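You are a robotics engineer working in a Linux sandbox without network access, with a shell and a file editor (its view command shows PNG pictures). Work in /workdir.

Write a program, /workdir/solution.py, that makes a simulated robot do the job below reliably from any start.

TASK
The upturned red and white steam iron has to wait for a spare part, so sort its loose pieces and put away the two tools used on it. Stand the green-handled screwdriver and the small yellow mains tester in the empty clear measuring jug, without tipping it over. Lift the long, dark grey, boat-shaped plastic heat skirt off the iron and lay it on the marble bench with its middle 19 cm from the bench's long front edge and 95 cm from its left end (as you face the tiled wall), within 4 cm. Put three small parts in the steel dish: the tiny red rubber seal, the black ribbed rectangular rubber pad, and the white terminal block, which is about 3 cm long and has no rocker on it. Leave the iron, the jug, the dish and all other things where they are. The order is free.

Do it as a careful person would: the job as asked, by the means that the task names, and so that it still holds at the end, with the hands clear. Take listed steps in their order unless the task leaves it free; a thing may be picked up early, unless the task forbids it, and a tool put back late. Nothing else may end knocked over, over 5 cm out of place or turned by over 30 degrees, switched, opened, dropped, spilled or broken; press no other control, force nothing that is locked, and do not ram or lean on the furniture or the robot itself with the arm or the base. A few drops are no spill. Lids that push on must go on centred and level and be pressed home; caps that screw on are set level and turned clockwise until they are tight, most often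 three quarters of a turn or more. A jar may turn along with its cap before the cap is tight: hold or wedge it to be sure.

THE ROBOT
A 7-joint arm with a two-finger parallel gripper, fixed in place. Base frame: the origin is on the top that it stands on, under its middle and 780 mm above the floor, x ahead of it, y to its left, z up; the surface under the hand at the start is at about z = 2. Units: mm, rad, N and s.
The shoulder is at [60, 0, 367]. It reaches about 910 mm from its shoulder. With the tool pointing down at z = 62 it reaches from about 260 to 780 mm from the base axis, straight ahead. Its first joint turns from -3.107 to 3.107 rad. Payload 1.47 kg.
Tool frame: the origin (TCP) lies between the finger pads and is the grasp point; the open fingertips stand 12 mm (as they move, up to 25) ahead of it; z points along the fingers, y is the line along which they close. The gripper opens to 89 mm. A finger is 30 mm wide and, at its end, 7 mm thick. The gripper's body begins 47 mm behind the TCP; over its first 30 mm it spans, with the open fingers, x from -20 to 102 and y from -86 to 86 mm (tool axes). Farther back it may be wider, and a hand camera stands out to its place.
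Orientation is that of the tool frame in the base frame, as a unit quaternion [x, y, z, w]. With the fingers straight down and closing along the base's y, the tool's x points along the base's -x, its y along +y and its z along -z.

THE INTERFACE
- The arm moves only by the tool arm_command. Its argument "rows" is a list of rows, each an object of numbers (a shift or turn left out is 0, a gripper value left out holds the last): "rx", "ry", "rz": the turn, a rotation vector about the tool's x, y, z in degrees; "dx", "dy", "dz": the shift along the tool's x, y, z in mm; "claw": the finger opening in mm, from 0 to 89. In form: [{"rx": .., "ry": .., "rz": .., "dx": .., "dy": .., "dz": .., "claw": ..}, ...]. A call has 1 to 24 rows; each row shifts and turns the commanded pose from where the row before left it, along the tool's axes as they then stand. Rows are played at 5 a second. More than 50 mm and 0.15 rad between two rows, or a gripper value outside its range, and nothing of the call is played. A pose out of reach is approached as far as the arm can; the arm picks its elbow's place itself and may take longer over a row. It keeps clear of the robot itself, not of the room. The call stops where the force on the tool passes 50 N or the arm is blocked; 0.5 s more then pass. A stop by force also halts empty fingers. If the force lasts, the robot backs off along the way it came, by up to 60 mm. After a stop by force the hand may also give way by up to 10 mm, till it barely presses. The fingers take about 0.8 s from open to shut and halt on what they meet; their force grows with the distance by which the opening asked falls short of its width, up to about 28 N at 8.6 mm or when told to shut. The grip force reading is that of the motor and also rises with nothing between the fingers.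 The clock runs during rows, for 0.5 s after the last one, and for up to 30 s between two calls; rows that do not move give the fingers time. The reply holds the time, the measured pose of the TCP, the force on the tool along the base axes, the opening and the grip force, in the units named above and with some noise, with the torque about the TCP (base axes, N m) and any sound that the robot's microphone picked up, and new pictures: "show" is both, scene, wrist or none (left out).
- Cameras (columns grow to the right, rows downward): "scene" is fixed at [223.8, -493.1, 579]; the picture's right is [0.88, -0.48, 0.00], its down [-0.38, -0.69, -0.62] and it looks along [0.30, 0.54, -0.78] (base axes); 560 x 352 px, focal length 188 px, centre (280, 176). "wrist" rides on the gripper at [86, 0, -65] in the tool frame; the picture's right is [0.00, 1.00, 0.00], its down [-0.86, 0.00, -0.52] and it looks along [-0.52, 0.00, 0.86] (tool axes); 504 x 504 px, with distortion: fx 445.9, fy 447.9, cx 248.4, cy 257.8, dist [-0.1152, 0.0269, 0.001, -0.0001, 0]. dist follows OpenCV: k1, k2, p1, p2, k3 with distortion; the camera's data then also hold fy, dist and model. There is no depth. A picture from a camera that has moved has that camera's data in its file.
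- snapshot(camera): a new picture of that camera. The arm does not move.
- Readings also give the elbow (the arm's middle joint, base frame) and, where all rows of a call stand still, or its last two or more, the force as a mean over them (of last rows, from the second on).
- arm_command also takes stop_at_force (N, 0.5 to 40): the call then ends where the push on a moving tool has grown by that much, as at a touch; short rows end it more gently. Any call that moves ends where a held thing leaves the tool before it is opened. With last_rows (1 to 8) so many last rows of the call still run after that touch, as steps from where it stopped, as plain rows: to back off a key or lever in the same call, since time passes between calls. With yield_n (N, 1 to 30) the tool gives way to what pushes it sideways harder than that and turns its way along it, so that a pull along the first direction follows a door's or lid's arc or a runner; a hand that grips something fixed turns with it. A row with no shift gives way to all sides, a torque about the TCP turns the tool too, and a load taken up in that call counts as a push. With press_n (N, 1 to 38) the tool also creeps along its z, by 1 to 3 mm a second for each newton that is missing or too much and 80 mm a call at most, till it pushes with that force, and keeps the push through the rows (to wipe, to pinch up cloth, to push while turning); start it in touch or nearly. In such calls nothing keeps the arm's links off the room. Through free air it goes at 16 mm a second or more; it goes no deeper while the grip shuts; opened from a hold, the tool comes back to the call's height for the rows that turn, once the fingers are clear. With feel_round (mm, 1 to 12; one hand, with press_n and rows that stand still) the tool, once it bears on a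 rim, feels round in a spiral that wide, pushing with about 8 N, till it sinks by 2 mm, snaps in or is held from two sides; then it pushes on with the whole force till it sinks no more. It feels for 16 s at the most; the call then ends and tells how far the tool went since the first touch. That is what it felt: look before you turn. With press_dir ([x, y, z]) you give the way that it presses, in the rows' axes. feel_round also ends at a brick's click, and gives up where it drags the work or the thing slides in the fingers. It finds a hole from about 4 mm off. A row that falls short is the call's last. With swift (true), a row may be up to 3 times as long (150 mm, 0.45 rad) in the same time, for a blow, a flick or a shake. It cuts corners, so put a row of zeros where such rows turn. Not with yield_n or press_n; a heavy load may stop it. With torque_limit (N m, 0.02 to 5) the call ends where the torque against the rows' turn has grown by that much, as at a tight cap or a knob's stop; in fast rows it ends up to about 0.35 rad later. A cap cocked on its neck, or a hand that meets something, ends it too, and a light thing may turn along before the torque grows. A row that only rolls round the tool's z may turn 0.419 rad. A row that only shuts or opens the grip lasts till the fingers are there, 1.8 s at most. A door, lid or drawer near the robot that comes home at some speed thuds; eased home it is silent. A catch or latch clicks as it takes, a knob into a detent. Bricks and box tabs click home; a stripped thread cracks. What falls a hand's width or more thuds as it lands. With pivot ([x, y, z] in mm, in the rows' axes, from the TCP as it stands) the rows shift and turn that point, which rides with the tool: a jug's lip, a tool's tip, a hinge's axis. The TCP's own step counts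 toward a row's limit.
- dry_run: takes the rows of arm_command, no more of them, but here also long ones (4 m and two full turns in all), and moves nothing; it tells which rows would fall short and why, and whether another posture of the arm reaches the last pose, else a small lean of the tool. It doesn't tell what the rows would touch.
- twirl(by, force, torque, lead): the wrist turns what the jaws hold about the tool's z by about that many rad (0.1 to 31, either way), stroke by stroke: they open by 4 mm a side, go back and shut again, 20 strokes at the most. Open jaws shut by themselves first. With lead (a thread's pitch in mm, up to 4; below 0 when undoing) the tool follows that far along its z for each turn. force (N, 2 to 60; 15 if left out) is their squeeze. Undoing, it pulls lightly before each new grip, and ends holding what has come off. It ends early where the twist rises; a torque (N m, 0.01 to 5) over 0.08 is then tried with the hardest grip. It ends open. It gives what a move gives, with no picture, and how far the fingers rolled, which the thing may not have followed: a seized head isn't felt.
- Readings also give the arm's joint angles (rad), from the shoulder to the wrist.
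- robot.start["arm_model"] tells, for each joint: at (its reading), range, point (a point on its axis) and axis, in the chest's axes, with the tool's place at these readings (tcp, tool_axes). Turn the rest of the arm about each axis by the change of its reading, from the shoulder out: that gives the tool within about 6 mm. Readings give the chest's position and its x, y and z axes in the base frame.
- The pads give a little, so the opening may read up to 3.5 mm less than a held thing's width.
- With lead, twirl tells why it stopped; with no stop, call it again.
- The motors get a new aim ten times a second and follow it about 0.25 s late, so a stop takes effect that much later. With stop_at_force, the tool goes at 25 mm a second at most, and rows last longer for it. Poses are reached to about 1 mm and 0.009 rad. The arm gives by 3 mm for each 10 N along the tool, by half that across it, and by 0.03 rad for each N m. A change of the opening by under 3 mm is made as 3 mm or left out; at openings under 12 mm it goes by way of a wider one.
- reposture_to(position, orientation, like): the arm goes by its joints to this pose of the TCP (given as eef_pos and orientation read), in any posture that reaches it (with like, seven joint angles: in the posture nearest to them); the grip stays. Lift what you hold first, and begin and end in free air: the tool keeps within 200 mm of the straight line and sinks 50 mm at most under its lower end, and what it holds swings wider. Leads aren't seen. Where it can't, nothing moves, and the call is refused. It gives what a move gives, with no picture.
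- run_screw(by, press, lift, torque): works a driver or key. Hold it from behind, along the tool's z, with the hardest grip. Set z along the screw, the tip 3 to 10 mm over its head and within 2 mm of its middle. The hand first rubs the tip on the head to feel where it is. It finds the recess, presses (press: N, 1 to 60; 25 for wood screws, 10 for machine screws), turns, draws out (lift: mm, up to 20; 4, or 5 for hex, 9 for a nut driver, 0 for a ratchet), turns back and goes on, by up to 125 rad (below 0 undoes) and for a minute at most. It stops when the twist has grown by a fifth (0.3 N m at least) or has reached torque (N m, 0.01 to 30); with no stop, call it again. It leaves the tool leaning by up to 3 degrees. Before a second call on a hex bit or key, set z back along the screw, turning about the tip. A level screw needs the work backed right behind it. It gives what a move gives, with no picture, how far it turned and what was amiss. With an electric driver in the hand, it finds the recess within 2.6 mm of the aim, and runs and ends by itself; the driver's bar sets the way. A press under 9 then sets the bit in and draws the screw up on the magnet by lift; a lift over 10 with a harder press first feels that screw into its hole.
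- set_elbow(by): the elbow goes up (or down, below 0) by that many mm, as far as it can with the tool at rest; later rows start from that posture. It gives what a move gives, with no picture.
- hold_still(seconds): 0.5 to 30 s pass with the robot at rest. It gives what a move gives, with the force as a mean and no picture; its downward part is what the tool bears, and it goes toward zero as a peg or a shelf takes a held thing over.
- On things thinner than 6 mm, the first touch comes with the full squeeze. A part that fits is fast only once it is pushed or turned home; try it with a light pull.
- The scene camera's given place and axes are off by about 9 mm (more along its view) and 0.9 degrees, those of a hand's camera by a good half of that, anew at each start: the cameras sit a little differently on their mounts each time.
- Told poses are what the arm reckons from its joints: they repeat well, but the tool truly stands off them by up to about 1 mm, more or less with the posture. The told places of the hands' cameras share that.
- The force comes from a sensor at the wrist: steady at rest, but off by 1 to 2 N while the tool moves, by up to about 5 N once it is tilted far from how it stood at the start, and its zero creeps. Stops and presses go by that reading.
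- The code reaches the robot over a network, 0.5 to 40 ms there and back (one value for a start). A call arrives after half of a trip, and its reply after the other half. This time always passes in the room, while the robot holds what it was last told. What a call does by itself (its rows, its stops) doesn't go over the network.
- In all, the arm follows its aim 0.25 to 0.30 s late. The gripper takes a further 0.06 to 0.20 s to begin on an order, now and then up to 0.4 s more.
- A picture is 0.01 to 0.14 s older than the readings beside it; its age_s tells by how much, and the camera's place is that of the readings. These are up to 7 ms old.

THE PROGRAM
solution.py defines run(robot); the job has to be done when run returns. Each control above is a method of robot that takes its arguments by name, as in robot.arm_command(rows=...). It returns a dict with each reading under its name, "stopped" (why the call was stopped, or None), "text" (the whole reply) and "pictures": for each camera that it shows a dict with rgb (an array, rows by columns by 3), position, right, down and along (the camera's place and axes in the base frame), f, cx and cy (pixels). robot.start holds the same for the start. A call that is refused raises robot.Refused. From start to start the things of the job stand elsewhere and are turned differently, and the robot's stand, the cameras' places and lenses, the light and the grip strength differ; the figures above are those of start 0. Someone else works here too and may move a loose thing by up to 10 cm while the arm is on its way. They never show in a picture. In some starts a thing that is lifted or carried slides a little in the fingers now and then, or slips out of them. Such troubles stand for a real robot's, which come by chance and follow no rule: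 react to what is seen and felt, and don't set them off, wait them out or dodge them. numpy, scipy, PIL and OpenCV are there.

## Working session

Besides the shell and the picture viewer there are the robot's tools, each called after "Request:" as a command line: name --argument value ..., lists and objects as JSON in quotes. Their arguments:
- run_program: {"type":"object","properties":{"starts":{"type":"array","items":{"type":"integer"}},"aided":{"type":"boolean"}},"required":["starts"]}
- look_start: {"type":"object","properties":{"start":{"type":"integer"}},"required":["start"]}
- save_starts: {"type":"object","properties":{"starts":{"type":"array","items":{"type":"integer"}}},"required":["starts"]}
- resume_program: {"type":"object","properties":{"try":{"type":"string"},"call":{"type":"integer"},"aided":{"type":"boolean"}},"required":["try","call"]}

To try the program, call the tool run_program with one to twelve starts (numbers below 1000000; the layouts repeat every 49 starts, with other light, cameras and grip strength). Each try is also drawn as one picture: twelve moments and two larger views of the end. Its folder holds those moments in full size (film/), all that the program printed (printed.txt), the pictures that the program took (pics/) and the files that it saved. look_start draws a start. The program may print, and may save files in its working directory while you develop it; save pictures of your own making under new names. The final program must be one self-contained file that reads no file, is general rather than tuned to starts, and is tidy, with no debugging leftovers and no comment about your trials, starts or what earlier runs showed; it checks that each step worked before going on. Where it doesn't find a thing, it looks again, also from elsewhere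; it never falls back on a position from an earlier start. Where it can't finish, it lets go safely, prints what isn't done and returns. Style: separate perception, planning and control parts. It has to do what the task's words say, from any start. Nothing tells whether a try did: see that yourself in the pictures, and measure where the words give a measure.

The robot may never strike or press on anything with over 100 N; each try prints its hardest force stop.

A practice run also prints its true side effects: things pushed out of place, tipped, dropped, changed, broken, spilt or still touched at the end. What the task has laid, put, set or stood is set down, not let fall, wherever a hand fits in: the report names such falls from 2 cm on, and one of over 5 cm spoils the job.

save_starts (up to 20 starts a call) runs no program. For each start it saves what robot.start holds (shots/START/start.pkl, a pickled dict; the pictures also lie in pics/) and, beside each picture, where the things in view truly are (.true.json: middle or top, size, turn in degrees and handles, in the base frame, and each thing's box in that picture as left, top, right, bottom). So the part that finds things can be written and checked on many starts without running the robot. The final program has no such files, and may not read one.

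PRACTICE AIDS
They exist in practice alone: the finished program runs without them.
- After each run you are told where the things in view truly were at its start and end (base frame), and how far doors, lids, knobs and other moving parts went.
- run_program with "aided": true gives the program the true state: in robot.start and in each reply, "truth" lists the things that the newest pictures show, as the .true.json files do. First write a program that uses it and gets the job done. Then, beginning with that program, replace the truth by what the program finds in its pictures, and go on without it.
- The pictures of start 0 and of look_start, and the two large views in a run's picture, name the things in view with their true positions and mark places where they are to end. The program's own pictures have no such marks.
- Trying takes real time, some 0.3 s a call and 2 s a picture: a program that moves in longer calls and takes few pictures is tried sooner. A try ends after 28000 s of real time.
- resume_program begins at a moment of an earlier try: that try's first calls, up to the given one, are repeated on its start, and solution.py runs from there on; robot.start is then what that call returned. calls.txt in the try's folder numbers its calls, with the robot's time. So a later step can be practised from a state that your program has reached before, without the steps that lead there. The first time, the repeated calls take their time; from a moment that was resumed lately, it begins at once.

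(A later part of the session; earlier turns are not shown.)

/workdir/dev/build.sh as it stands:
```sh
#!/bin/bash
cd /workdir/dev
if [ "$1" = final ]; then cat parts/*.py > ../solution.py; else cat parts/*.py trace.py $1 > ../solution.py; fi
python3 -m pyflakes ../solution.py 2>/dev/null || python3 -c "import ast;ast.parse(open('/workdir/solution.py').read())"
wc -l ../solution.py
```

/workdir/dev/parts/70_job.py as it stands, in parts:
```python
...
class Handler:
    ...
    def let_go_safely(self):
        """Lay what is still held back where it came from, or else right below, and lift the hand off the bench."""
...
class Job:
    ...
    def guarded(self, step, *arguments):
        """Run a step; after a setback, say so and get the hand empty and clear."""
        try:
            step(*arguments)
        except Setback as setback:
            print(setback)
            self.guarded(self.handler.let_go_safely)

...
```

```bash
cd /workdir/dev; cat parts/70_job.py trace.py
```

```text
# ======================================================================================
# The job: moving with a load, looking, handling, and the sequence
# ======================================================================================

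TOUCH = 4.0     # N


@dataclass
class Hold:
    """What the hand holds, how it sits in the hand, and the grasp that took it."""
    thing: object
    pose: Pose
    size: tuple
    width: float
    taken_by: Reach

    @property
    def load(self):
        return placed(self.pose, self.thing.boxes(self.size))


class Mover:
    """Takes the hand along clear routes, and notices when its load is gone."""

    def __init__(self, robot, scene):
        self.arm = Arm(robot)
        self.kinematics = Kinematics(robot.start)
        self.planner = Planner(self.kinematics)
        self.scene = scene
        self.hold = None

    def obstacles(self, without=None, guessed=True):
        return Obstacles(self.scene.clouds(without, guessed))

    def _check_hold(self):
        if self.hold and self.arm.opening < 0.55 * self.hold.width:
            hold, self.hold = self.hold, None
            self.scene.lose(hold.thing, at_height((self.arm.pose * hold.pose)(hold.thing.middle), 10))
            raise Setback(f"the {hold.thing.name} slipped from the fingers")

    def glide(self, goal, speed=120.0, guard=None):
        stop = self.arm.glide(goal, speed, guard)
        self._check_hold()
        return stop

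    def travel(self, choices, obstacles):
        """Go to the hovering pose of the first of the chosen ways that has a clear route; gives that way."""
        for way in choices:
            route = self.planner.route(self.arm.q, way.q, obstacles, self.arm.opening, self.hold.load if self.hold else ())
            if route is None:
                continue
            try:
                stop = self.arm.follow(self.kinematics, route)
            except NoWay:
                continue
            self._check_hold()
            if stop:
                raise Setback(f"the arm was stopped on its way ({stop})")
            return way
        raise NoWay("there is no clear way to go")

    def feel_down(self, way, guarded, beyond):
        """Go from hovering to the way's end or a little beyond, feeling for a touch over the last stretch.

        Gives by how much the hand stayed short of the end. A first touch is tried again to be sure of it.
        """
        line = way.pose.p - way.hover.p
        down = unit(line)

        def short():
            return float((way.pose.p - self.arm.pose.p) @ down)

        def touches(end, speed):
            return self.glide(way.pose.shifted(end * down), speed, TOUCH) is not None

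        if not self.glide(way.pose.shifted(-down * min(guarded, np.linalg.norm(line)))):
            if not (touches(-8, 25.0) and touches(-8, 25.0)) and touches(beyond, 12.0) and short() > 3:
                touches(beyond, 12.0)
        return short()


class Lookout:
    """Moves the hand camera about to find things and to check results."""

    def __init__(self, mover, scene):
        self.mover, self.scene = mover, scene
        self.arm, self.shoulder = mover.arm, mover.kinematics.shoulder
        self.mount = Mount()
        self.surveys = 0

    def view(self):
        view = View(self.arm.picture(), self.mount, self.arm.opening)
        if self.mover.hold is None:
            if len(self.mount.seen) < 20:
                self.mount.learn(view)
            if self.scene.bench:
                self.scene.bench.add(view)
        return view

    def look(self, ways):
        """A view from the best of the camera poses, as a list that is empty if none can be reached."""
        hold, obstacles = self.mover.hold, self.mover.obstacles()
        if hold:
            ways = [replace(way, opening=hold.width, load=hold.load) for way in ways]
        try:
            self.mover.travel(self.mover.planner.choose(ways, obstacles, self.arm.q, need=20, wish=40, most=4), obstacles)
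        except NoWay:
            return []
        if hold is None and self.arm.opening < WIDE_OPEN - 5:
            self.arm.grip(WIDE_OPEN)
        return [self.view()]

    def look_at(self, target, distance, sways):
        return [view for sway in sways for view in self.look(close_views(target, distance, self.shoulder, sway))]

    def survey(self):
        """Look the bench over from high up, each time from other places, and gather leads to what is not found yet."""
        scene, shift = self.scene, (0, 11, -9, 5)[self.surveys % 4]
        self.surveys += 1
        views, edge = [], scene.bench.edge if scene.bench else None
        for azimuth, radius, lean, roll in SURVEY_STOPS:
            way = wide_view(self.shoulder, azimuth + shift, radius, lean, roll)
            if edge is None and len(views) >= 3:
                edge = find_front_edge(views)
            if -90 < edge.inverse()(way.pose(HAND_CAMERA.p))[1] < WORK_DEPTH - 170 if edge else azimuth < 35:
                views += self.look([way])
        if scene.bench is None:
            edge = find_front_edge(views) if views else None
            if edge is None:
                raise Setback("the bench's front edge was not found")
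            scene.bench = Bench(edge, views)
        for thing in (DISH, JUG, SKIRT) + PARTS + TOOLS:
            if thing not in scene.places and thing not in scene.in_dish:
                scene.gather_leads(thing, views)

    def measure_left_end(self):
        """Find the bench's left end, if possible in two views that agree."""
        bench, found = self.scene.bench, []
        for distance, swing in ((500, 115), (500, 135), (300, 110), (700, 130), (400, 95), (650, 110)):
            for view in self.look(corner_views(bench.edge, self.shoulder, distance, swing)):
                found += [x for x in [find_left_end(view, bench.edge)] if x is not None]
            agreeing = [x for x in found if abs(x - found[-1]) < 20]
            if len(agreeing) >= 2:
                found = agreeing
                break
        if not found:
            raise Setback("the bench's left end was not found")
        bench.corner = bench.edge * upright((np.median(found), 0, 0), 0)

    def inspect(self, thing, near, sways=None):
        """Look closely round the point; if the thing is there, notes its place and gives the views."""
        views = self.look_at(near, thing.look_from, sways or ((-13, 13) if thing in (JUG, SKIRT) else (8,)))
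        sighting = self.scene.sight(thing, views, near) if views else None
        if sighting:
            self.scene.note(thing, sighting)
        return views if sighting else None

    def _places_to_look(self, thing):
        """Points round which to look for the thing, and from which sides: where it last was, then ever more widely."""
        scene = self.scene

        def leads():
            while scene.leads.get(thing):
                yield scene.leads[thing][0].pose(thing.middle), None
                scene.leads[thing].pop(0)

        last = scene.places[thing].pose(thing.middle) if thing in scene.places else scene.lost_at.get(thing)
        if last is not None:
            yield last, None
            yield last, (-20, 20)
            scene.lose(thing, last)
            scene.gather_leads(thing, self.look_at(last, 480, (-12, 12)))
        yield from leads()
        if self.mover.hold is None:
            self.survey()
            yield from leads()
        if thing in PARTS:
            for spot in scene.bench.edge([(x, y, 0) for x in range(100, 900, 190) for y in (130, 300, 450)]):
                if 250 < flat_distance(spot, self.shoulder) < 830:
                    yield spot, None

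    def locate(self, thing):
        """Find the thing anew; gives the close views that show it, or None if it turns out to be put away."""
        for count, (near, sways) in enumerate(self._places_to_look(thing)):
            views = self.inspect(thing, near, sways)
            if views:
                return views
            if count == 0 and thing in PARTS + TOOLS and self.put_away([thing]):
                return None
        raise Setback(f"the {thing.name} was not found")

    def is_still_there(self, vessel):
        """Whether the dish or jug is where it was, as far as the camera shows it from here."""
        view = self.view()
        if not self.scene.shows_well(vessel, view):
            return True
        seen = self.scene.follow_up(vessel, view)
        return seen is not None and flat_distance(seen.pose.p, self.scene.places[vessel].pose.p) < 7

    def put_away(self, things):
        """Which of the things are seen to be where the task wants them."""
        found = self._in_dish(set(things) & set(PARTS)) | self._in_jug(set(things) & set(TOOLS))
        if SKIRT in things and self.locate(SKIRT) and self.scene.skirt_error() < 0.7 * SKIRT_TOLERANCE:
            found.add(SKIRT)
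        return found

    def _in_dish(self, parts):
        found = set()
        for sway in (None, -18, 24):
            if found < parts:
                views = self.locate(DISH) if sway is None else self.look_at(
                    self.scene.places[DISH].pose(DISH.middle), DISH.look_from - 50, (sway,))
                found |= {part for view in views for part in parts - found if self.scene.part_in_dish(part, view)}
        return found

    def _in_jug(self, tools):
        found = set()
        for sways in (None, (-26, 0, 26)):
            if found < tools:
                views = self.locate(JUG) if sways is None else self.look_at(
                    self.scene.places[JUG].pose(JUG.middle), JUG.look_from + 90, sways)
                found |= {tool for tool in tools - found
                          if any(self.scene.tool_in_jug(tool, pair) for pair in itertools.combinations(views, 2))}
        return found


def vessel_for(thing):
    return DISH if thing in PARTS else JUG if thing in TOOLS else None


class Handler:
    """Picks things up and sets them down, looking once more before each."""

    # By vessel: the stretch over which to feel for a touch, how far to go beyond the planned end,
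    # and how far short of it a touch still counts as the floor.
    FEELING = {DISH: (60, 4, 9), JUG: (200, 6, 22), None: (45, 3, 14)}

    def __init__(self, mover, lookout, scene):
        self.mover, self.lookout, self.scene = mover, lookout, scene
        self.arm, self.planner = mover.arm, mover.planner

    def _set_downs(self, thing, held, width, size):
        places = self.scene.places
        if thing in PARTS:
            return dish_set_downs(thing, held, width, places[DISH].pose, self.scene.dish_contents(), size)
        if thing in TOOLS:
            return jug_set_downs(thing, held, places[JUG].pose)
        return skirt_set_downs(held, self.scene.bench.corner)

    def _grasps(self, thing):
        """Clear grasps that leave a way to set the thing down, best first, and the obstacles they heed."""
        place = self.scene.places[thing]
        ways = (part_grasps(thing, place.pose, place.size) if thing in PARTS else
                tool_grasps(thing, place.pose) if thing in TOOLS else skirt_grasps(place.pose))
        for guessed, need in ((True, 2.5), (True, 0.5), (False, 0.5)):
            obstacles, good = self.mover.obstacles(thing, guessed), []
            for way in self.planner.choose(ways, obstacles, self.arm.q, need, most=12):
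                if len(good) < (8 if thing in TOOLS else 3):
                    set_downs = self._set_downs(thing, way.pose.inverse() * place.pose, way.width, place.size)
                    good += [replace(way, cost=way.cost + set_down.cost)
                             for set_down in self.planner.choose(set_downs, obstacles, way.q, need, most=1)]
            if good:
                return sorted(good, key=lambda way: way.cost), obstacles
        raise NoWay(f"there is no clear way to take the {thing.name}")

    def pick_up(self, thing):
        mover, planned = self.mover, self.scene.places[thing]
        choices, obstacles = self._grasps(thing)
        way = mover.travel(choices, mover.obstacles())
        self.arm.grip(way.opening)
        seen = self.scene.follow_up(thing, self.lookout.view())
        if seen is None or seen.size != planned.size:
            raise Setback(f"the {thing.name} is no longer where it was")
        change = correction(thing, planned.pose, seen.pose)
        way = replace(way, pose=change * way.pose, hover=change * way.hover, away=change * way.away)
        if np.linalg.norm(rotvec_of(change.R)) > 20 * DEG or self.planner.hand_gap(way, obstacles, -2.0) < -2.0:
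            raise Setback(f"the {thing.name} has shifted")
        if mover.feel_down(way, 48, 0) > 3.5:
            mover.glide(way.hover)
            raise Setback(f"the fingers met something over the {thing.name}")
        self.arm.grip(0)
        if not max(2.0, way.width - 5.5) < self.arm.opening < way.width + 4:
            self.arm.grip(way.opening)
            mover.glide(way.hover)
            raise Setback(f"the fingers did not close on the {thing.name}")
        mover.hold = Hold(thing, self.arm.pose.inverse() * change * planned.pose, planned.size, self.arm.opening, way)
        del self.scene.places[thing]
        mover.glide(way.away, 70.0)

    def _release(self, way):
        hold, self.mover.hold = self.mover.hold, None
        self.scene.note(hold.thing, Sighting(self.arm.pose * hold.pose, 1.0, hold.size))
        self.arm.grip(way.opening)
        self.arm.wait(0.5)
        self.mover.glide(way.away or way.hover, 60.0)

    def _find_again(self, vessel):
        near = self.scene.places[vessel].pose(vessel.middle)
        views = self.lookout.inspect(vessel, near, (8,)) or self.lookout.locate(vessel)
        for part in list(self.scene.in_dish) if vessel is DISH else ():
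            self.scene.part_in_dish(part, views[-1])

    def set_down(self):
        """Carry the held thing to its place, and let go when it stands there."""
        mover, hold = self.mover, self.mover.hold
        vessel, met = vessel_for(hold.thing), []
        guarded, beyond, slack = self.FEELING[vessel]
        for turn_ in range(4):
            if vessel is JUG or (vessel and turn_):
                self._find_again(vessel)
            obstacles = Obstacles(self.scene.clouds() + met)
            ways = self._set_downs(hold.thing, hold.pose, hold.width, hold.size)
            way = mover.travel(self.planner.choose(ways, obstacles, self.arm.q, most=4) or
                               self.planner.choose(ways, obstacles, self.arm.q, need=0.3, most=4), obstacles)
            if vessel and not self.lookout.is_still_there(vessel):
                continue
            if mover.feel_down(way, guarded, beyond) < slack:
                return self._release(way)
            touched = self.arm.pose(box_points(hold.load, 10))
            met.append(touched[touched[:, 2] < touched[:, 2].min() + 5])
            mover.glide(way.hover, 70.0)
        raise Setback(f"the {hold.thing.name} could not be set down")

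    def let_go_safely(self):
        """Lay what is still held back where it came from, or else right below, and lift the hand off the bench."""
        mover = self.mover
        if mover.hold:
            taken, obstacles = mover.hold.taken_by, mover.obstacles(guessed=False)
            way = replace(taken, hover=taken.away, away=taken.hover)
            try:
                mover.travel(self.planner.choose([way], obstacles, self.arm.q, need=-10), obstacles)
            except NoWay:
                here = self.arm.pose
                way = replace(way, pose=here.shifted(-UP * lowest(placed(here, mover.hold.load))), hover=here, away=here)
            mover.feel_down(way, np.inf, 1)
            self._release(way)
        if self.arm.pose.p[2] < 80:
            mover.glide(self.arm.pose.shifted(UP * (90 - self.arm.pose.p[2])), 60.0)


class Job:
    """Small parts first, as they may lie in the way of the rest; the short tool before the long one."""

    THINGS = PARTS + TOOLS + (SKIRT,)
    ROUNDS, ATTEMPTS = 3, 4

    def __init__(self, robot):
        self.scene = Scene()
        self.mover = Mover(robot, self.scene)
        self.lookout = Lookout(self.mover, self.scene)
        self.handler = Handler(self.mover, self.lookout, self.scene)
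        self.done = set()

    def prepare(self, thing):
        """Make sure of the bench and of the place that the thing goes to."""
        scene, lookout = self.scene, self.lookout
        if scene.bench is None:
            lookout.survey()
            for vessel in (DISH, JUG):
                self.guarded(lookout.locate, vessel)
        if thing is SKIRT and scene.bench.corner is None:
            lookout.measure_left_end()
        if thing is not SKIRT and vessel_for(thing) not in scene.places:
            lookout.locate(vessel_for(thing))

    def put_away(self, thing):
        self.prepare(thing)
        if self.lookout.locate(thing) and not (thing is SKIRT and self.scene.skirt_error() < 0.7 * SKIRT_TOLERANCE):
            self.handler.pick_up(thing)
            self.handler.set_down()
            if not self.lookout.put_away([thing]):
                raise Setback(f"the {thing.name} is not seen in its place")
        self.done.add(thing)

    def check_again(self, thing_group):
        things = self.done & set(thing_group)
        self.done -= things
        self.done |= self.lookout.put_away(things)

    def guarded(self, step, *arguments):
        """Run a step; after a setback, say so and get the hand empty and clear."""
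        try:
            step(*arguments)
        except Setback as setback:
            print(setback)
            self.guarded(self.handler.let_go_safely)

    def run(self):
        for _ in range(self.ROUNDS):
            for thing, _ in itertools.product(self.THINGS, range(self.ATTEMPTS)):
                if thing not in self.done:
                    self.guarded(self.put_away, thing)
            for group in (PARTS, TOOLS):
                self.guarded(self.check_again, group)
            if len(self.done) == len(self.THINGS):
                print("All is put away.")
                return
        for thing in self.THINGS:
            if thing not in self.done:
                print(f"Not done: the {thing.name} is not seen in its place.")


def run(robot):
    Job(robot).run()


# ---------------------------------------------------------------- development trace
import pickle, time, traceback
_LOG=[];_CTX=[];_T={};_R=[None]
_NAMES={SEAL:'red steam seal',BLOCK:'terminal block',PAD:'black ribbed rubber pad',DISH:'steel parts dish',SKIRT:'iron heat skirt',JUG:'measuring jug',TESTER:'yellow mains tester',SCREWDRIVER:'green screwdriver'}
def _f(v): return '('+' '.join('%.0f'%x for x in v)+')'
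def _say(*a): print('%5.0f'%_R[0].reading['t'],*a)
def _picture(self,camera='wrist'):
    r=self.robot.snapshot(camera=camera);p=r['pictures'][camera]
    for t in r.get('truth') or []: _T[t['name']]=t
    q=dict(p);q['rgb']=cv2.imencode('.jpg',p['rgb'],[cv2.IMWRITE_JPEG_QUALITY,98,cv2.IMWRITE_JPEG_SAMPLING_FACTOR,cv2.IMWRITE_JPEG_SAMPLING_FACTOR_444])[1]
    _LOG.append(dict(pic=q,opening=self.opening,truth={t['name']:t for t in r.get('truth') or []},ctx=list(_CTX),t=self.reading['t'],q=self.q,hand=(self.pose.p,self.pose.R),mount=_J[0].lookout.mount.error.copy(),held=_J[0].mover.hold and _J[0].mover.hold.thing.name))
    return p
Arm.picture=_picture
def _err(thing,s):
    if s is None: return 'None'
    c=s.pose([thing.length/2,0,0]) if thing in TOOLS else s.pose([14,0,0]) if thing is JUG else s.pose.p
    t=_T.get(_NAMES[thing]);e=''
    if t: e=' ERR %s'%_f(c[:2]-t['centre'][:2])
    return '%s %.0f° m%.2f%s%s'%(_f(c),bearing(s.pose.R[:,0])/DEG,s.misfit,'' if s.size in (None,getattr(thing,'size',None)) else ' '+str(s.size),e)
def _wrap(cls,name,show=None,ctx=False):
    f=getattr(cls,name)
    def g(self,*a,**k):
        if ctx: _CTX.append((name,)+tuple(x.name for x in a[:1] if hasattr(x,'name')))
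        t=time.process_time()
        try: r=f(self,*a,**k)
        finally:
            if ctx: _CTX.pop()
        if show:
            m=show(self,r,*a,**k)
            if m: _say(m,'[%.0fs]'%(time.process_time()-t) if time.process_time()-t>4 else '')
        return r
    setattr(cls,name,g)
def _way(w): return 'p%s z%s x%s c%.1f q%s'%(_f(w.pose.p),_f(w.pose.R[:,2]*100),_f(w.pose.R[:,0]*100),w.cost,_f(w.q/DEG))
_wrap(Scene,'sight',lambda s,r,th,v,near:'sight %s #%d x%d: %s'%(th.colour if hasattr(th,'colour') else th.name,len(_LOG)-1,len(v),_err(th,r)))
_wrap(Scene,'follow_up',lambda s,r,th,v:'  follow #%d: %s'%(len(_LOG)-1,_err(th,r)))
_wrap(Scene,'gather_leads',lambda s,r,th,v:'leads %s: %s'%(th.name,' | '.join(_err(th,l) for l in s.leads[th])))
_wrap(Scene,'part_in_dish',lambda s,r,th,v:'  in dish #%d %s: %s'%(len(_LOG)-1,th.colour,r and '%s m%.2f'%(_f(s.in_dish[th].pose.p),s.in_dish[th].misfit)))
_wrap(Scene,'tool_in_jug',lambda s,r,th,v:'  in jug #%d %s: %s %s'%(len(_LOG)-1,th.colour,r and 'tilt %.0f'%(np.arccos(-s.places[th].pose.R[2,0])/DEG),{k:_T[_NAMES[th]][k] for k in('centre','tilt')} if _NAMES[th] in _T else ''))
_wrap(Scene,'skirt_error',lambda s,r:'  skirt error %.0f'%r)
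_wrap(Mover,'feel_down',lambda s,r,w,*a:'  down %s short %.1f'%(_way(w) if w.q is not None else '',r))
_wrap(Handler,'_grasps',lambda s,r,th:'  grasps %d'%len(r[0]))
_wrap(Handler,'pick_up',lambda s,r,th:'  holds w %.1f'%s.arm.opening,True)
_wrap(Handler,'set_down',None,True)
_wrap(Lookout,'survey',lambda s,r:'survey done, edge %s %.1f mount %s'%(_f(s.scene.bench.edge.p),bearing(s.scene.bench.edge.R[:,0])/DEG,s.mount.error.round(1)),True)
_wrap(Lookout,'measure_left_end',lambda s,r:'corner %s goal %s'%(_f(s.scene.bench.corner.p),_f(s.scene.bench.corner([950,190,0]))),True)
_wrap(Lookout,'inspect',None,True);_wrap(Lookout,'put_away',None,True)
_wrap(Lookout,'look',lambda s,r,w:None if r else '  !! no view')
_follow=Arm.follow
def _fol(self,*a,**k):
    try: return _follow(self,*a,**k)
    except NoWay as e: _say('  !! refused',str(e)[:100],_f(self.q/DEG),_f(a[1][-1]/DEG));raise
Arm.follow=_fol
_note=Arm._note
def _nt(self,r):
    st=_note(self,r)
    if st and 'as was asked' not in st: _say('  !! stop',st[:90],_f(self.pose.p),'f',self.reading['force'])
    return st
Arm._note=_nt
_J=[None]
def run(robot):
    j=_J[0]=Job(robot);_R[0]=j.mover.arm
    for t in robot.start.get('truth') or []: _T[t['name']]=t
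    try: j.run()
    except Exception: print(traceback.format_exc())
    _say('cpu %.0f'%time.process_time(),'mount',j.lookout.mount.error.round(1))
    pickle.dump(dict(log=_LOG,start={k:v for k,v in robot.start.items() if k!='pictures'}),open('log.pkl','wb'))
```

```bash
cd /workdir; ls runs/012_start0 runs/012_start0/film | head -40; cat runs/012_start0/printed.txt | head -120; cat dev/util.py
```

```text
runs/012_start0:
calls.txt
film
film.png
log.pkl
pics
printed.txt
solution.py

runs/012_start0/film:
00_0s.png
01_24s.png
02_42s.png
03_65s.png
04_85s.png
05_109s.png
06_128s.png
07_161s.png
08_190s.png
09_238s.png
10_281s.png
11_341s.png
    8   !! no view 
    8   !! no view 
    8   !! no view 
    8   !! no view 
   24 leads steel dish: (561 -21 2) 0° m-0.01 ERR (1 -1) | (6 -16 2) 0° m0.69 ERR (-554 4) | (584 207 2) 0° m0.70 ERR (24 227) 
   24 leads measuring jug: (890 -74 2) 0° m0.47 ERR (-3 1) | (599 189 2) 0° m0.65 ERR (-294 264) 
   24 leads heat skirt: (584 333 150) 148° m0.47 ERR (0 1) 
   24 leads black rubber pad: (788 -222 0) 171° m0.51 ERR (-1 1) 
   24 leads white terminal block: (743 99 2) 74° m0.29 ERR (2 0) 
   24 leads red rubber seal: (772 61 2) 170° m0.40 ERR (1 -1) 
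   24 leads yellow mains tester: (726 -70 9) -91° m0.56 ERR (1 1) | (513 632 7) 69° m0.96 ERR (-212 703) 
   24 leads green screwdriver: (443 71 16) 0° m0.37 ERR (-0 1) 
   24 survey done, edge (1 -370 -0) 0.1 mount [-1.  -0.2 -0.3  0.2 -0.3 -0.3] 
   29 sight steel dish #6 x1: (562 -21 2) 0° m-0.10 ERR (2 -1) 
   35 sight measuring jug #8 x2: (894 -75 2) 0° m0.37 ERR (1 0) 
   37 sight black #9 x1: (789 -224 0) 169° m0.53 ERR (-0 -1) 
   37   grasps 3 
   42   follow #10: (791 -223 0) 168° m0.56 ERR (2 -0) 
   48   down p(787 -222 27) z(27 -5 -96) x(94 -19 28) c1.6 q(-18 59 0 69 3 36 -9) short -0.3 
   51   holds w 33.2 
   55   follow #11: (560 -20 2) 0° m-0.10 ERR (0 0) 
   60   down p(582 -25 44) z(0 28 -96) x(0 96 28) c0.7 q(-6 34 -1 113 28 38 -120) short 5.0 
   68 sight steel dish #12 x1: (560 -20 2) 0° m-0.10 ERR (0 -0) 
   68   in dish #12 black: (23 -2 14) m0.44 
   70 sight white #13 x1: (741 99 2) 72° m0.22 ERR (0 0) 
   70   grasps 3 
   76   follow #14: (741 98 2) -109° m0.31 ERR (0 -1) 
   80   down p(740 93 30) z(9 26 -96) x(31 91 28) c3.7 q(3 53 -1 77 22 47 -84) short -0.0 
   83   holds w 17.2 
   87   follow #15: (561 -20 2) 0° m-0.10 ERR (1 -0) 
   92   down p(521 -20 45) z(27 -1 -96) x(96 -0 27) c1.2 q(-3 22 1 143 2 -1 -4) short -0.5 
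   98 sight steel dish #16 x1: (562 -21 2) 0° m-0.00 ERR (2 -1) 
   98   in dish #16 white: (-33 -0 14) m0.21 
  100 sight red #17 x1: (771 61 2) 10° m0.54 ERR (0 -1) 
  100   grasps 3 
  106   follow #18: (772 62 2) 170° m0.63 ERR (1 -0) 
  110   down p(769 61 29) z(13 6 -99) x(90 42 14) c5.4 q(4 56 -0 71 4 46 -24) short -1.2 
  113   holds w 14.0 
  121   down p(537 0 43) z(3 13 -99) x(26 96 14) c5.0 q(0 26 -1 128 19 26 -94) short -0.5 
  128 sight steel dish #20 x1: (560 -21 2) 0° m-0.03 ERR (0 -1) 
  128   in dish #20 red: (-21 22 14) m0.45 
  130 sight yellow #21 x1: (726 -71 9) -91° m0.46 ERR (1 0) 
  130   grasps 2 
  144   follow #22: (726 -72 9) -91° m0.42 ERR (1 -1) 
  149   down p(727 -17 30) z(-1 -64 -77) x(-1 -77 64) c6.7 q(14 69 2 52 -41 76 123) short 0.4 
  151   holds w 13.2 [4s]
  156 sight measuring jug #23 x1: (891 -81 2) -31° m0.53 ERR (-2 -6) 
  174   down p(875 -71 128) z(52 -31 -80) x(-69 39 -60) c2.6 q(3 56 -9 52 -15 40 -141) short -1.7 
  187 sight measuring jug #26 x2: (894 -75 2) 0° m0.40 ERR (1 0) 
  187   in jug #26 yellow: tilt 48 {'centre': [882.0, -74.0, 51.0], 'tilt': 132} 
  192 sight green #27 x1: (443 69 16) -0° m0.39 ERR (0 -1) 
  192   grasps 1 [4s]
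  204   follow #28: (444 68 16) -0° m0.32 ERR (1 -2) 
  209   down p(371 69 28) z(17 -0 -98) x(-98 1 -17) c8.3 q(-1 14 27 144 142 -17 61) short 0.8 
  212   !! stop stopped in row 4: the held thing left the tool; the commanded pose is now the measured one (372 69 83) f [-0.1, -0.3, -0.2]
the green screwdriver slipped from the fingers
  220 sight green #29 x1: (441 73 16) 2° m0.35 ERR (-0 1) 
  220   grasps 1 [5s]
  232   follow #30: (441 71 16) 1° m0.30 ERR (-0 -1) 
  236   down p(368 70 28) z(17 0 -98) x(-98 -2 -17) c8.3 q(-2 14 28 145 142 -17 58) short -0.1 
  239   holds w 29.1 [5s]
  241   !! refused it found no way there; nothing moved (0 25 15 124 90 -1 46) (-9 38 1 83 21 24 -18)
  241   !! refused it found no way there; nothing moved (0 25 15 124 90 -1 46) (-21 39 16 83 2 23 -6)
  246 sight measuring jug #31 x1: (893 -74 2) -1° m0.52 ERR (-0 1) 
  260   down p(893 -110 186) z(77 -41 -48) x(33 -40 86) c3.7 q(-10 50 6 62 -72 23 89) short 2.2 
  272 sight measuring jug #34 x2: (894 -75 2) 0° m0.44 ERR (1 0) 
  272   in jug #34 green: tilt 28 {'centre': [890.0, -84.0, 105.0], 'tilt': 149} 
  278 corner (-347 -371 0) goal (602 -179 0) 
  291 sight heat skirt #38 x2: (587 331 145) 147° m0.20 ERR (3 -1) 
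  291   skirt error 530 
  291   grasps 3 
  297   follow #39: (587 330 145) 147° m0.20 ERR (3 -2) 
  301   down p(627 371 178) z(4 5 -100) x(89 -45 1) c1.3 q(33 41 -0 70 1 65 59) short 1.0 
  304   holds w 4.4 
  313   down p(620 -126 30) z(-0 -1 -100) x(100 0 -0) c0.9 q(-13 39 0 103 -1 38 -12) short 3.6 
  323 sight heat skirt #41 x2: (601 -187 -2) 175° m0.12 ERR (2 -2) 
  323   skirt error 8 
  328 sight steel dish #42 x1: (560 -20 2) 0° m0.00 ERR (0 -0) 
  328   in dish #42 white: (18 -34 14) m0.35 
  328   in dish #42 black: (23 -3 14) m0.44 
  328   in dish #42 red: (-20 21 14) m0.42 
  333 sight measuring jug #44 x2: (894 -75 2) 0° m0.47 ERR (1 0) 
  333   in jug #44 green: tilt 28 {'centre': [890.0, -84.0, 105.0], 'tilt': 149} 
  333   in jug #44 yellow: False {'centre': [876.0, -82.0, 51.0], 'tilt': 133} 
  341   in jug #47 yellow: tilt 39 {'centre': [876.0, -82.0, 51.0], 'tilt': 133} 
All is put away.
  341 cpu 42 mount [-0.9  0.3 -0.4  0.7 -0.4 -0.4]
import pickle, json, numpy as np, cv2
def load(s):
    return pickle.load(open(f'/workdir/shots/{s}/start.pkl','rb'))
def truth(s):
    T={}
    for c in ('scene','wrist'):
        for t in json.load(open(f'/workdir/shots/{s}/pics/000_{c}.true.json'))['things']:
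            T.setdefault(t['name'],dict(t))
            if 'box' in t: T[t['name']]['box_'+c]=t['box']
    return T
def save(name,rgb):
    cv2.imwrite('/workdir/view/'+name,np.ascontiguousarray(rgb[:,:,::-1]))
def grid(ims,n):
    ims=list(ims)
    while len(ims)%n: ims.append(np.zeros_like(ims[0]))
    return np.vstack([np.hstack(ims[i:i+n]) for i in range(0,len(ims),n)])
def label(im,t):
    im=np.ascontiguousarray(im).copy(); cv2.putText(im,str(t),(5,20),0,0.7,(255,255,0),2); return im
def bench_frame(T):
    b=T['bench front strip']; a=np.radians(b['yaw']); R=np.array([[np.cos(a),-np.sin(a)],[np.sin(a),np.cos(a)]])
    return np.array(b['top'][:2]),R,b['yaw']
def log(run):
    import glob
    return pickle.load(open(glob.glob(f'/workdir/runs/{run}*/log.pkl')[0],'rb'))
def pic(r):
    return list(r['pictures'].values())[0]
def up(im,k):
    return cv2.resize(np.ascontiguousarray(im),None,fx=k,fy=k,interpolation=cv2.INTER_CUBIC)
def parts(pat='[01]*'):
    import glob
    g={}
    src=''.join(open(f).read() for f in sorted(glob.glob('/workdir/dev/parts/'+pat+'.py')))
    import types,sys
    m=types.ModuleType('sol');sys.modules['sol']=m
    open('/tmp/sol_src.py','w').write(src)
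    exec(compile(src,'/tmp/sol_src.py','exec'),m.__dict__)
    return m
def ortho(S,v,pose,xr,yr,res,z=0,ticks=20):
    xs=np.arange(xr[0],xr[1],res);ys=np.arange(yr[1],yr[0],-res);X,Y=np.meshgrid(xs,ys)
    P=pose(np.stack([X,Y,np.full_like(X,z)],-1));im=v.sample(v.rgb,P).copy()
    im=(255*(im/255.)**0.7).astype(np.uint8)
    if ticks:
      for x in range(int(np.ceil(xr[0]/ticks))*ticks,xr[1],ticks):
        for y in range(int(np.ceil(yr[0]/ticks))*ticks,yr[1],ticks):
            cv2.drawMarker(im,(int((x-xr[0])/res),int((yr[1]-y)/res)),(0,255,0) if x and y else (255,255,0),0,5)
    return im
def true_world(S,T):
    W={}
    def P(n,z,dyaw=0):
        t=T[n];return S.Pose(np.array([*t['centre'][:2],z],float),S.turn(S.UP*(t['yaw']+dyaw)*S.DEG))
    for n,k in (('red steam seal','seal'),('terminal block','block'),('black ribbed rubber pad','pad'),('steel parts dish','dish'),('iron heat skirt','skirt')):
        if n in T: W[k]=P(n,T[n]['foot_top_z'][0])
    j=P('measuring jug',2);W['jug']=S.Pose(j([-14,0,0]),j.R)
    t=P('yellow mains tester',8.7,-90);W['tester']=S.Pose(t([-65.5,0,0]),t.R)
    t=P('green screwdriver',16.5,-90);W['driver']=S.Pose(t([-115.5,0,0]),t.R)
    b=T['bench front strip'];b=S.Pose(np.array(b['top'],float),S.turn(S.UP*b['yaw']*S.DEG));W['bench']=S.Pose(b([-1050,-130,0]),b.R)
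    return W
```

```bash
cd /workdir/dev; python3 - <<'EOF'
import re
p='parts/70_job.py';s=open(p).read()
s=s.replace('''        except Setback as setback:
            print(setback)
            self.guarded(self.handler.let_go_safely)
''','''        except Setback as setback:
            print(setback)
            for _ in range(3):
                try:
                    return self.handler.let_go_safely()
                except Setback as another:
                    print(another)
''')
open(p,'w').write(s)
EOF
./build.sh
```

```text
2059 ../solution.py
```

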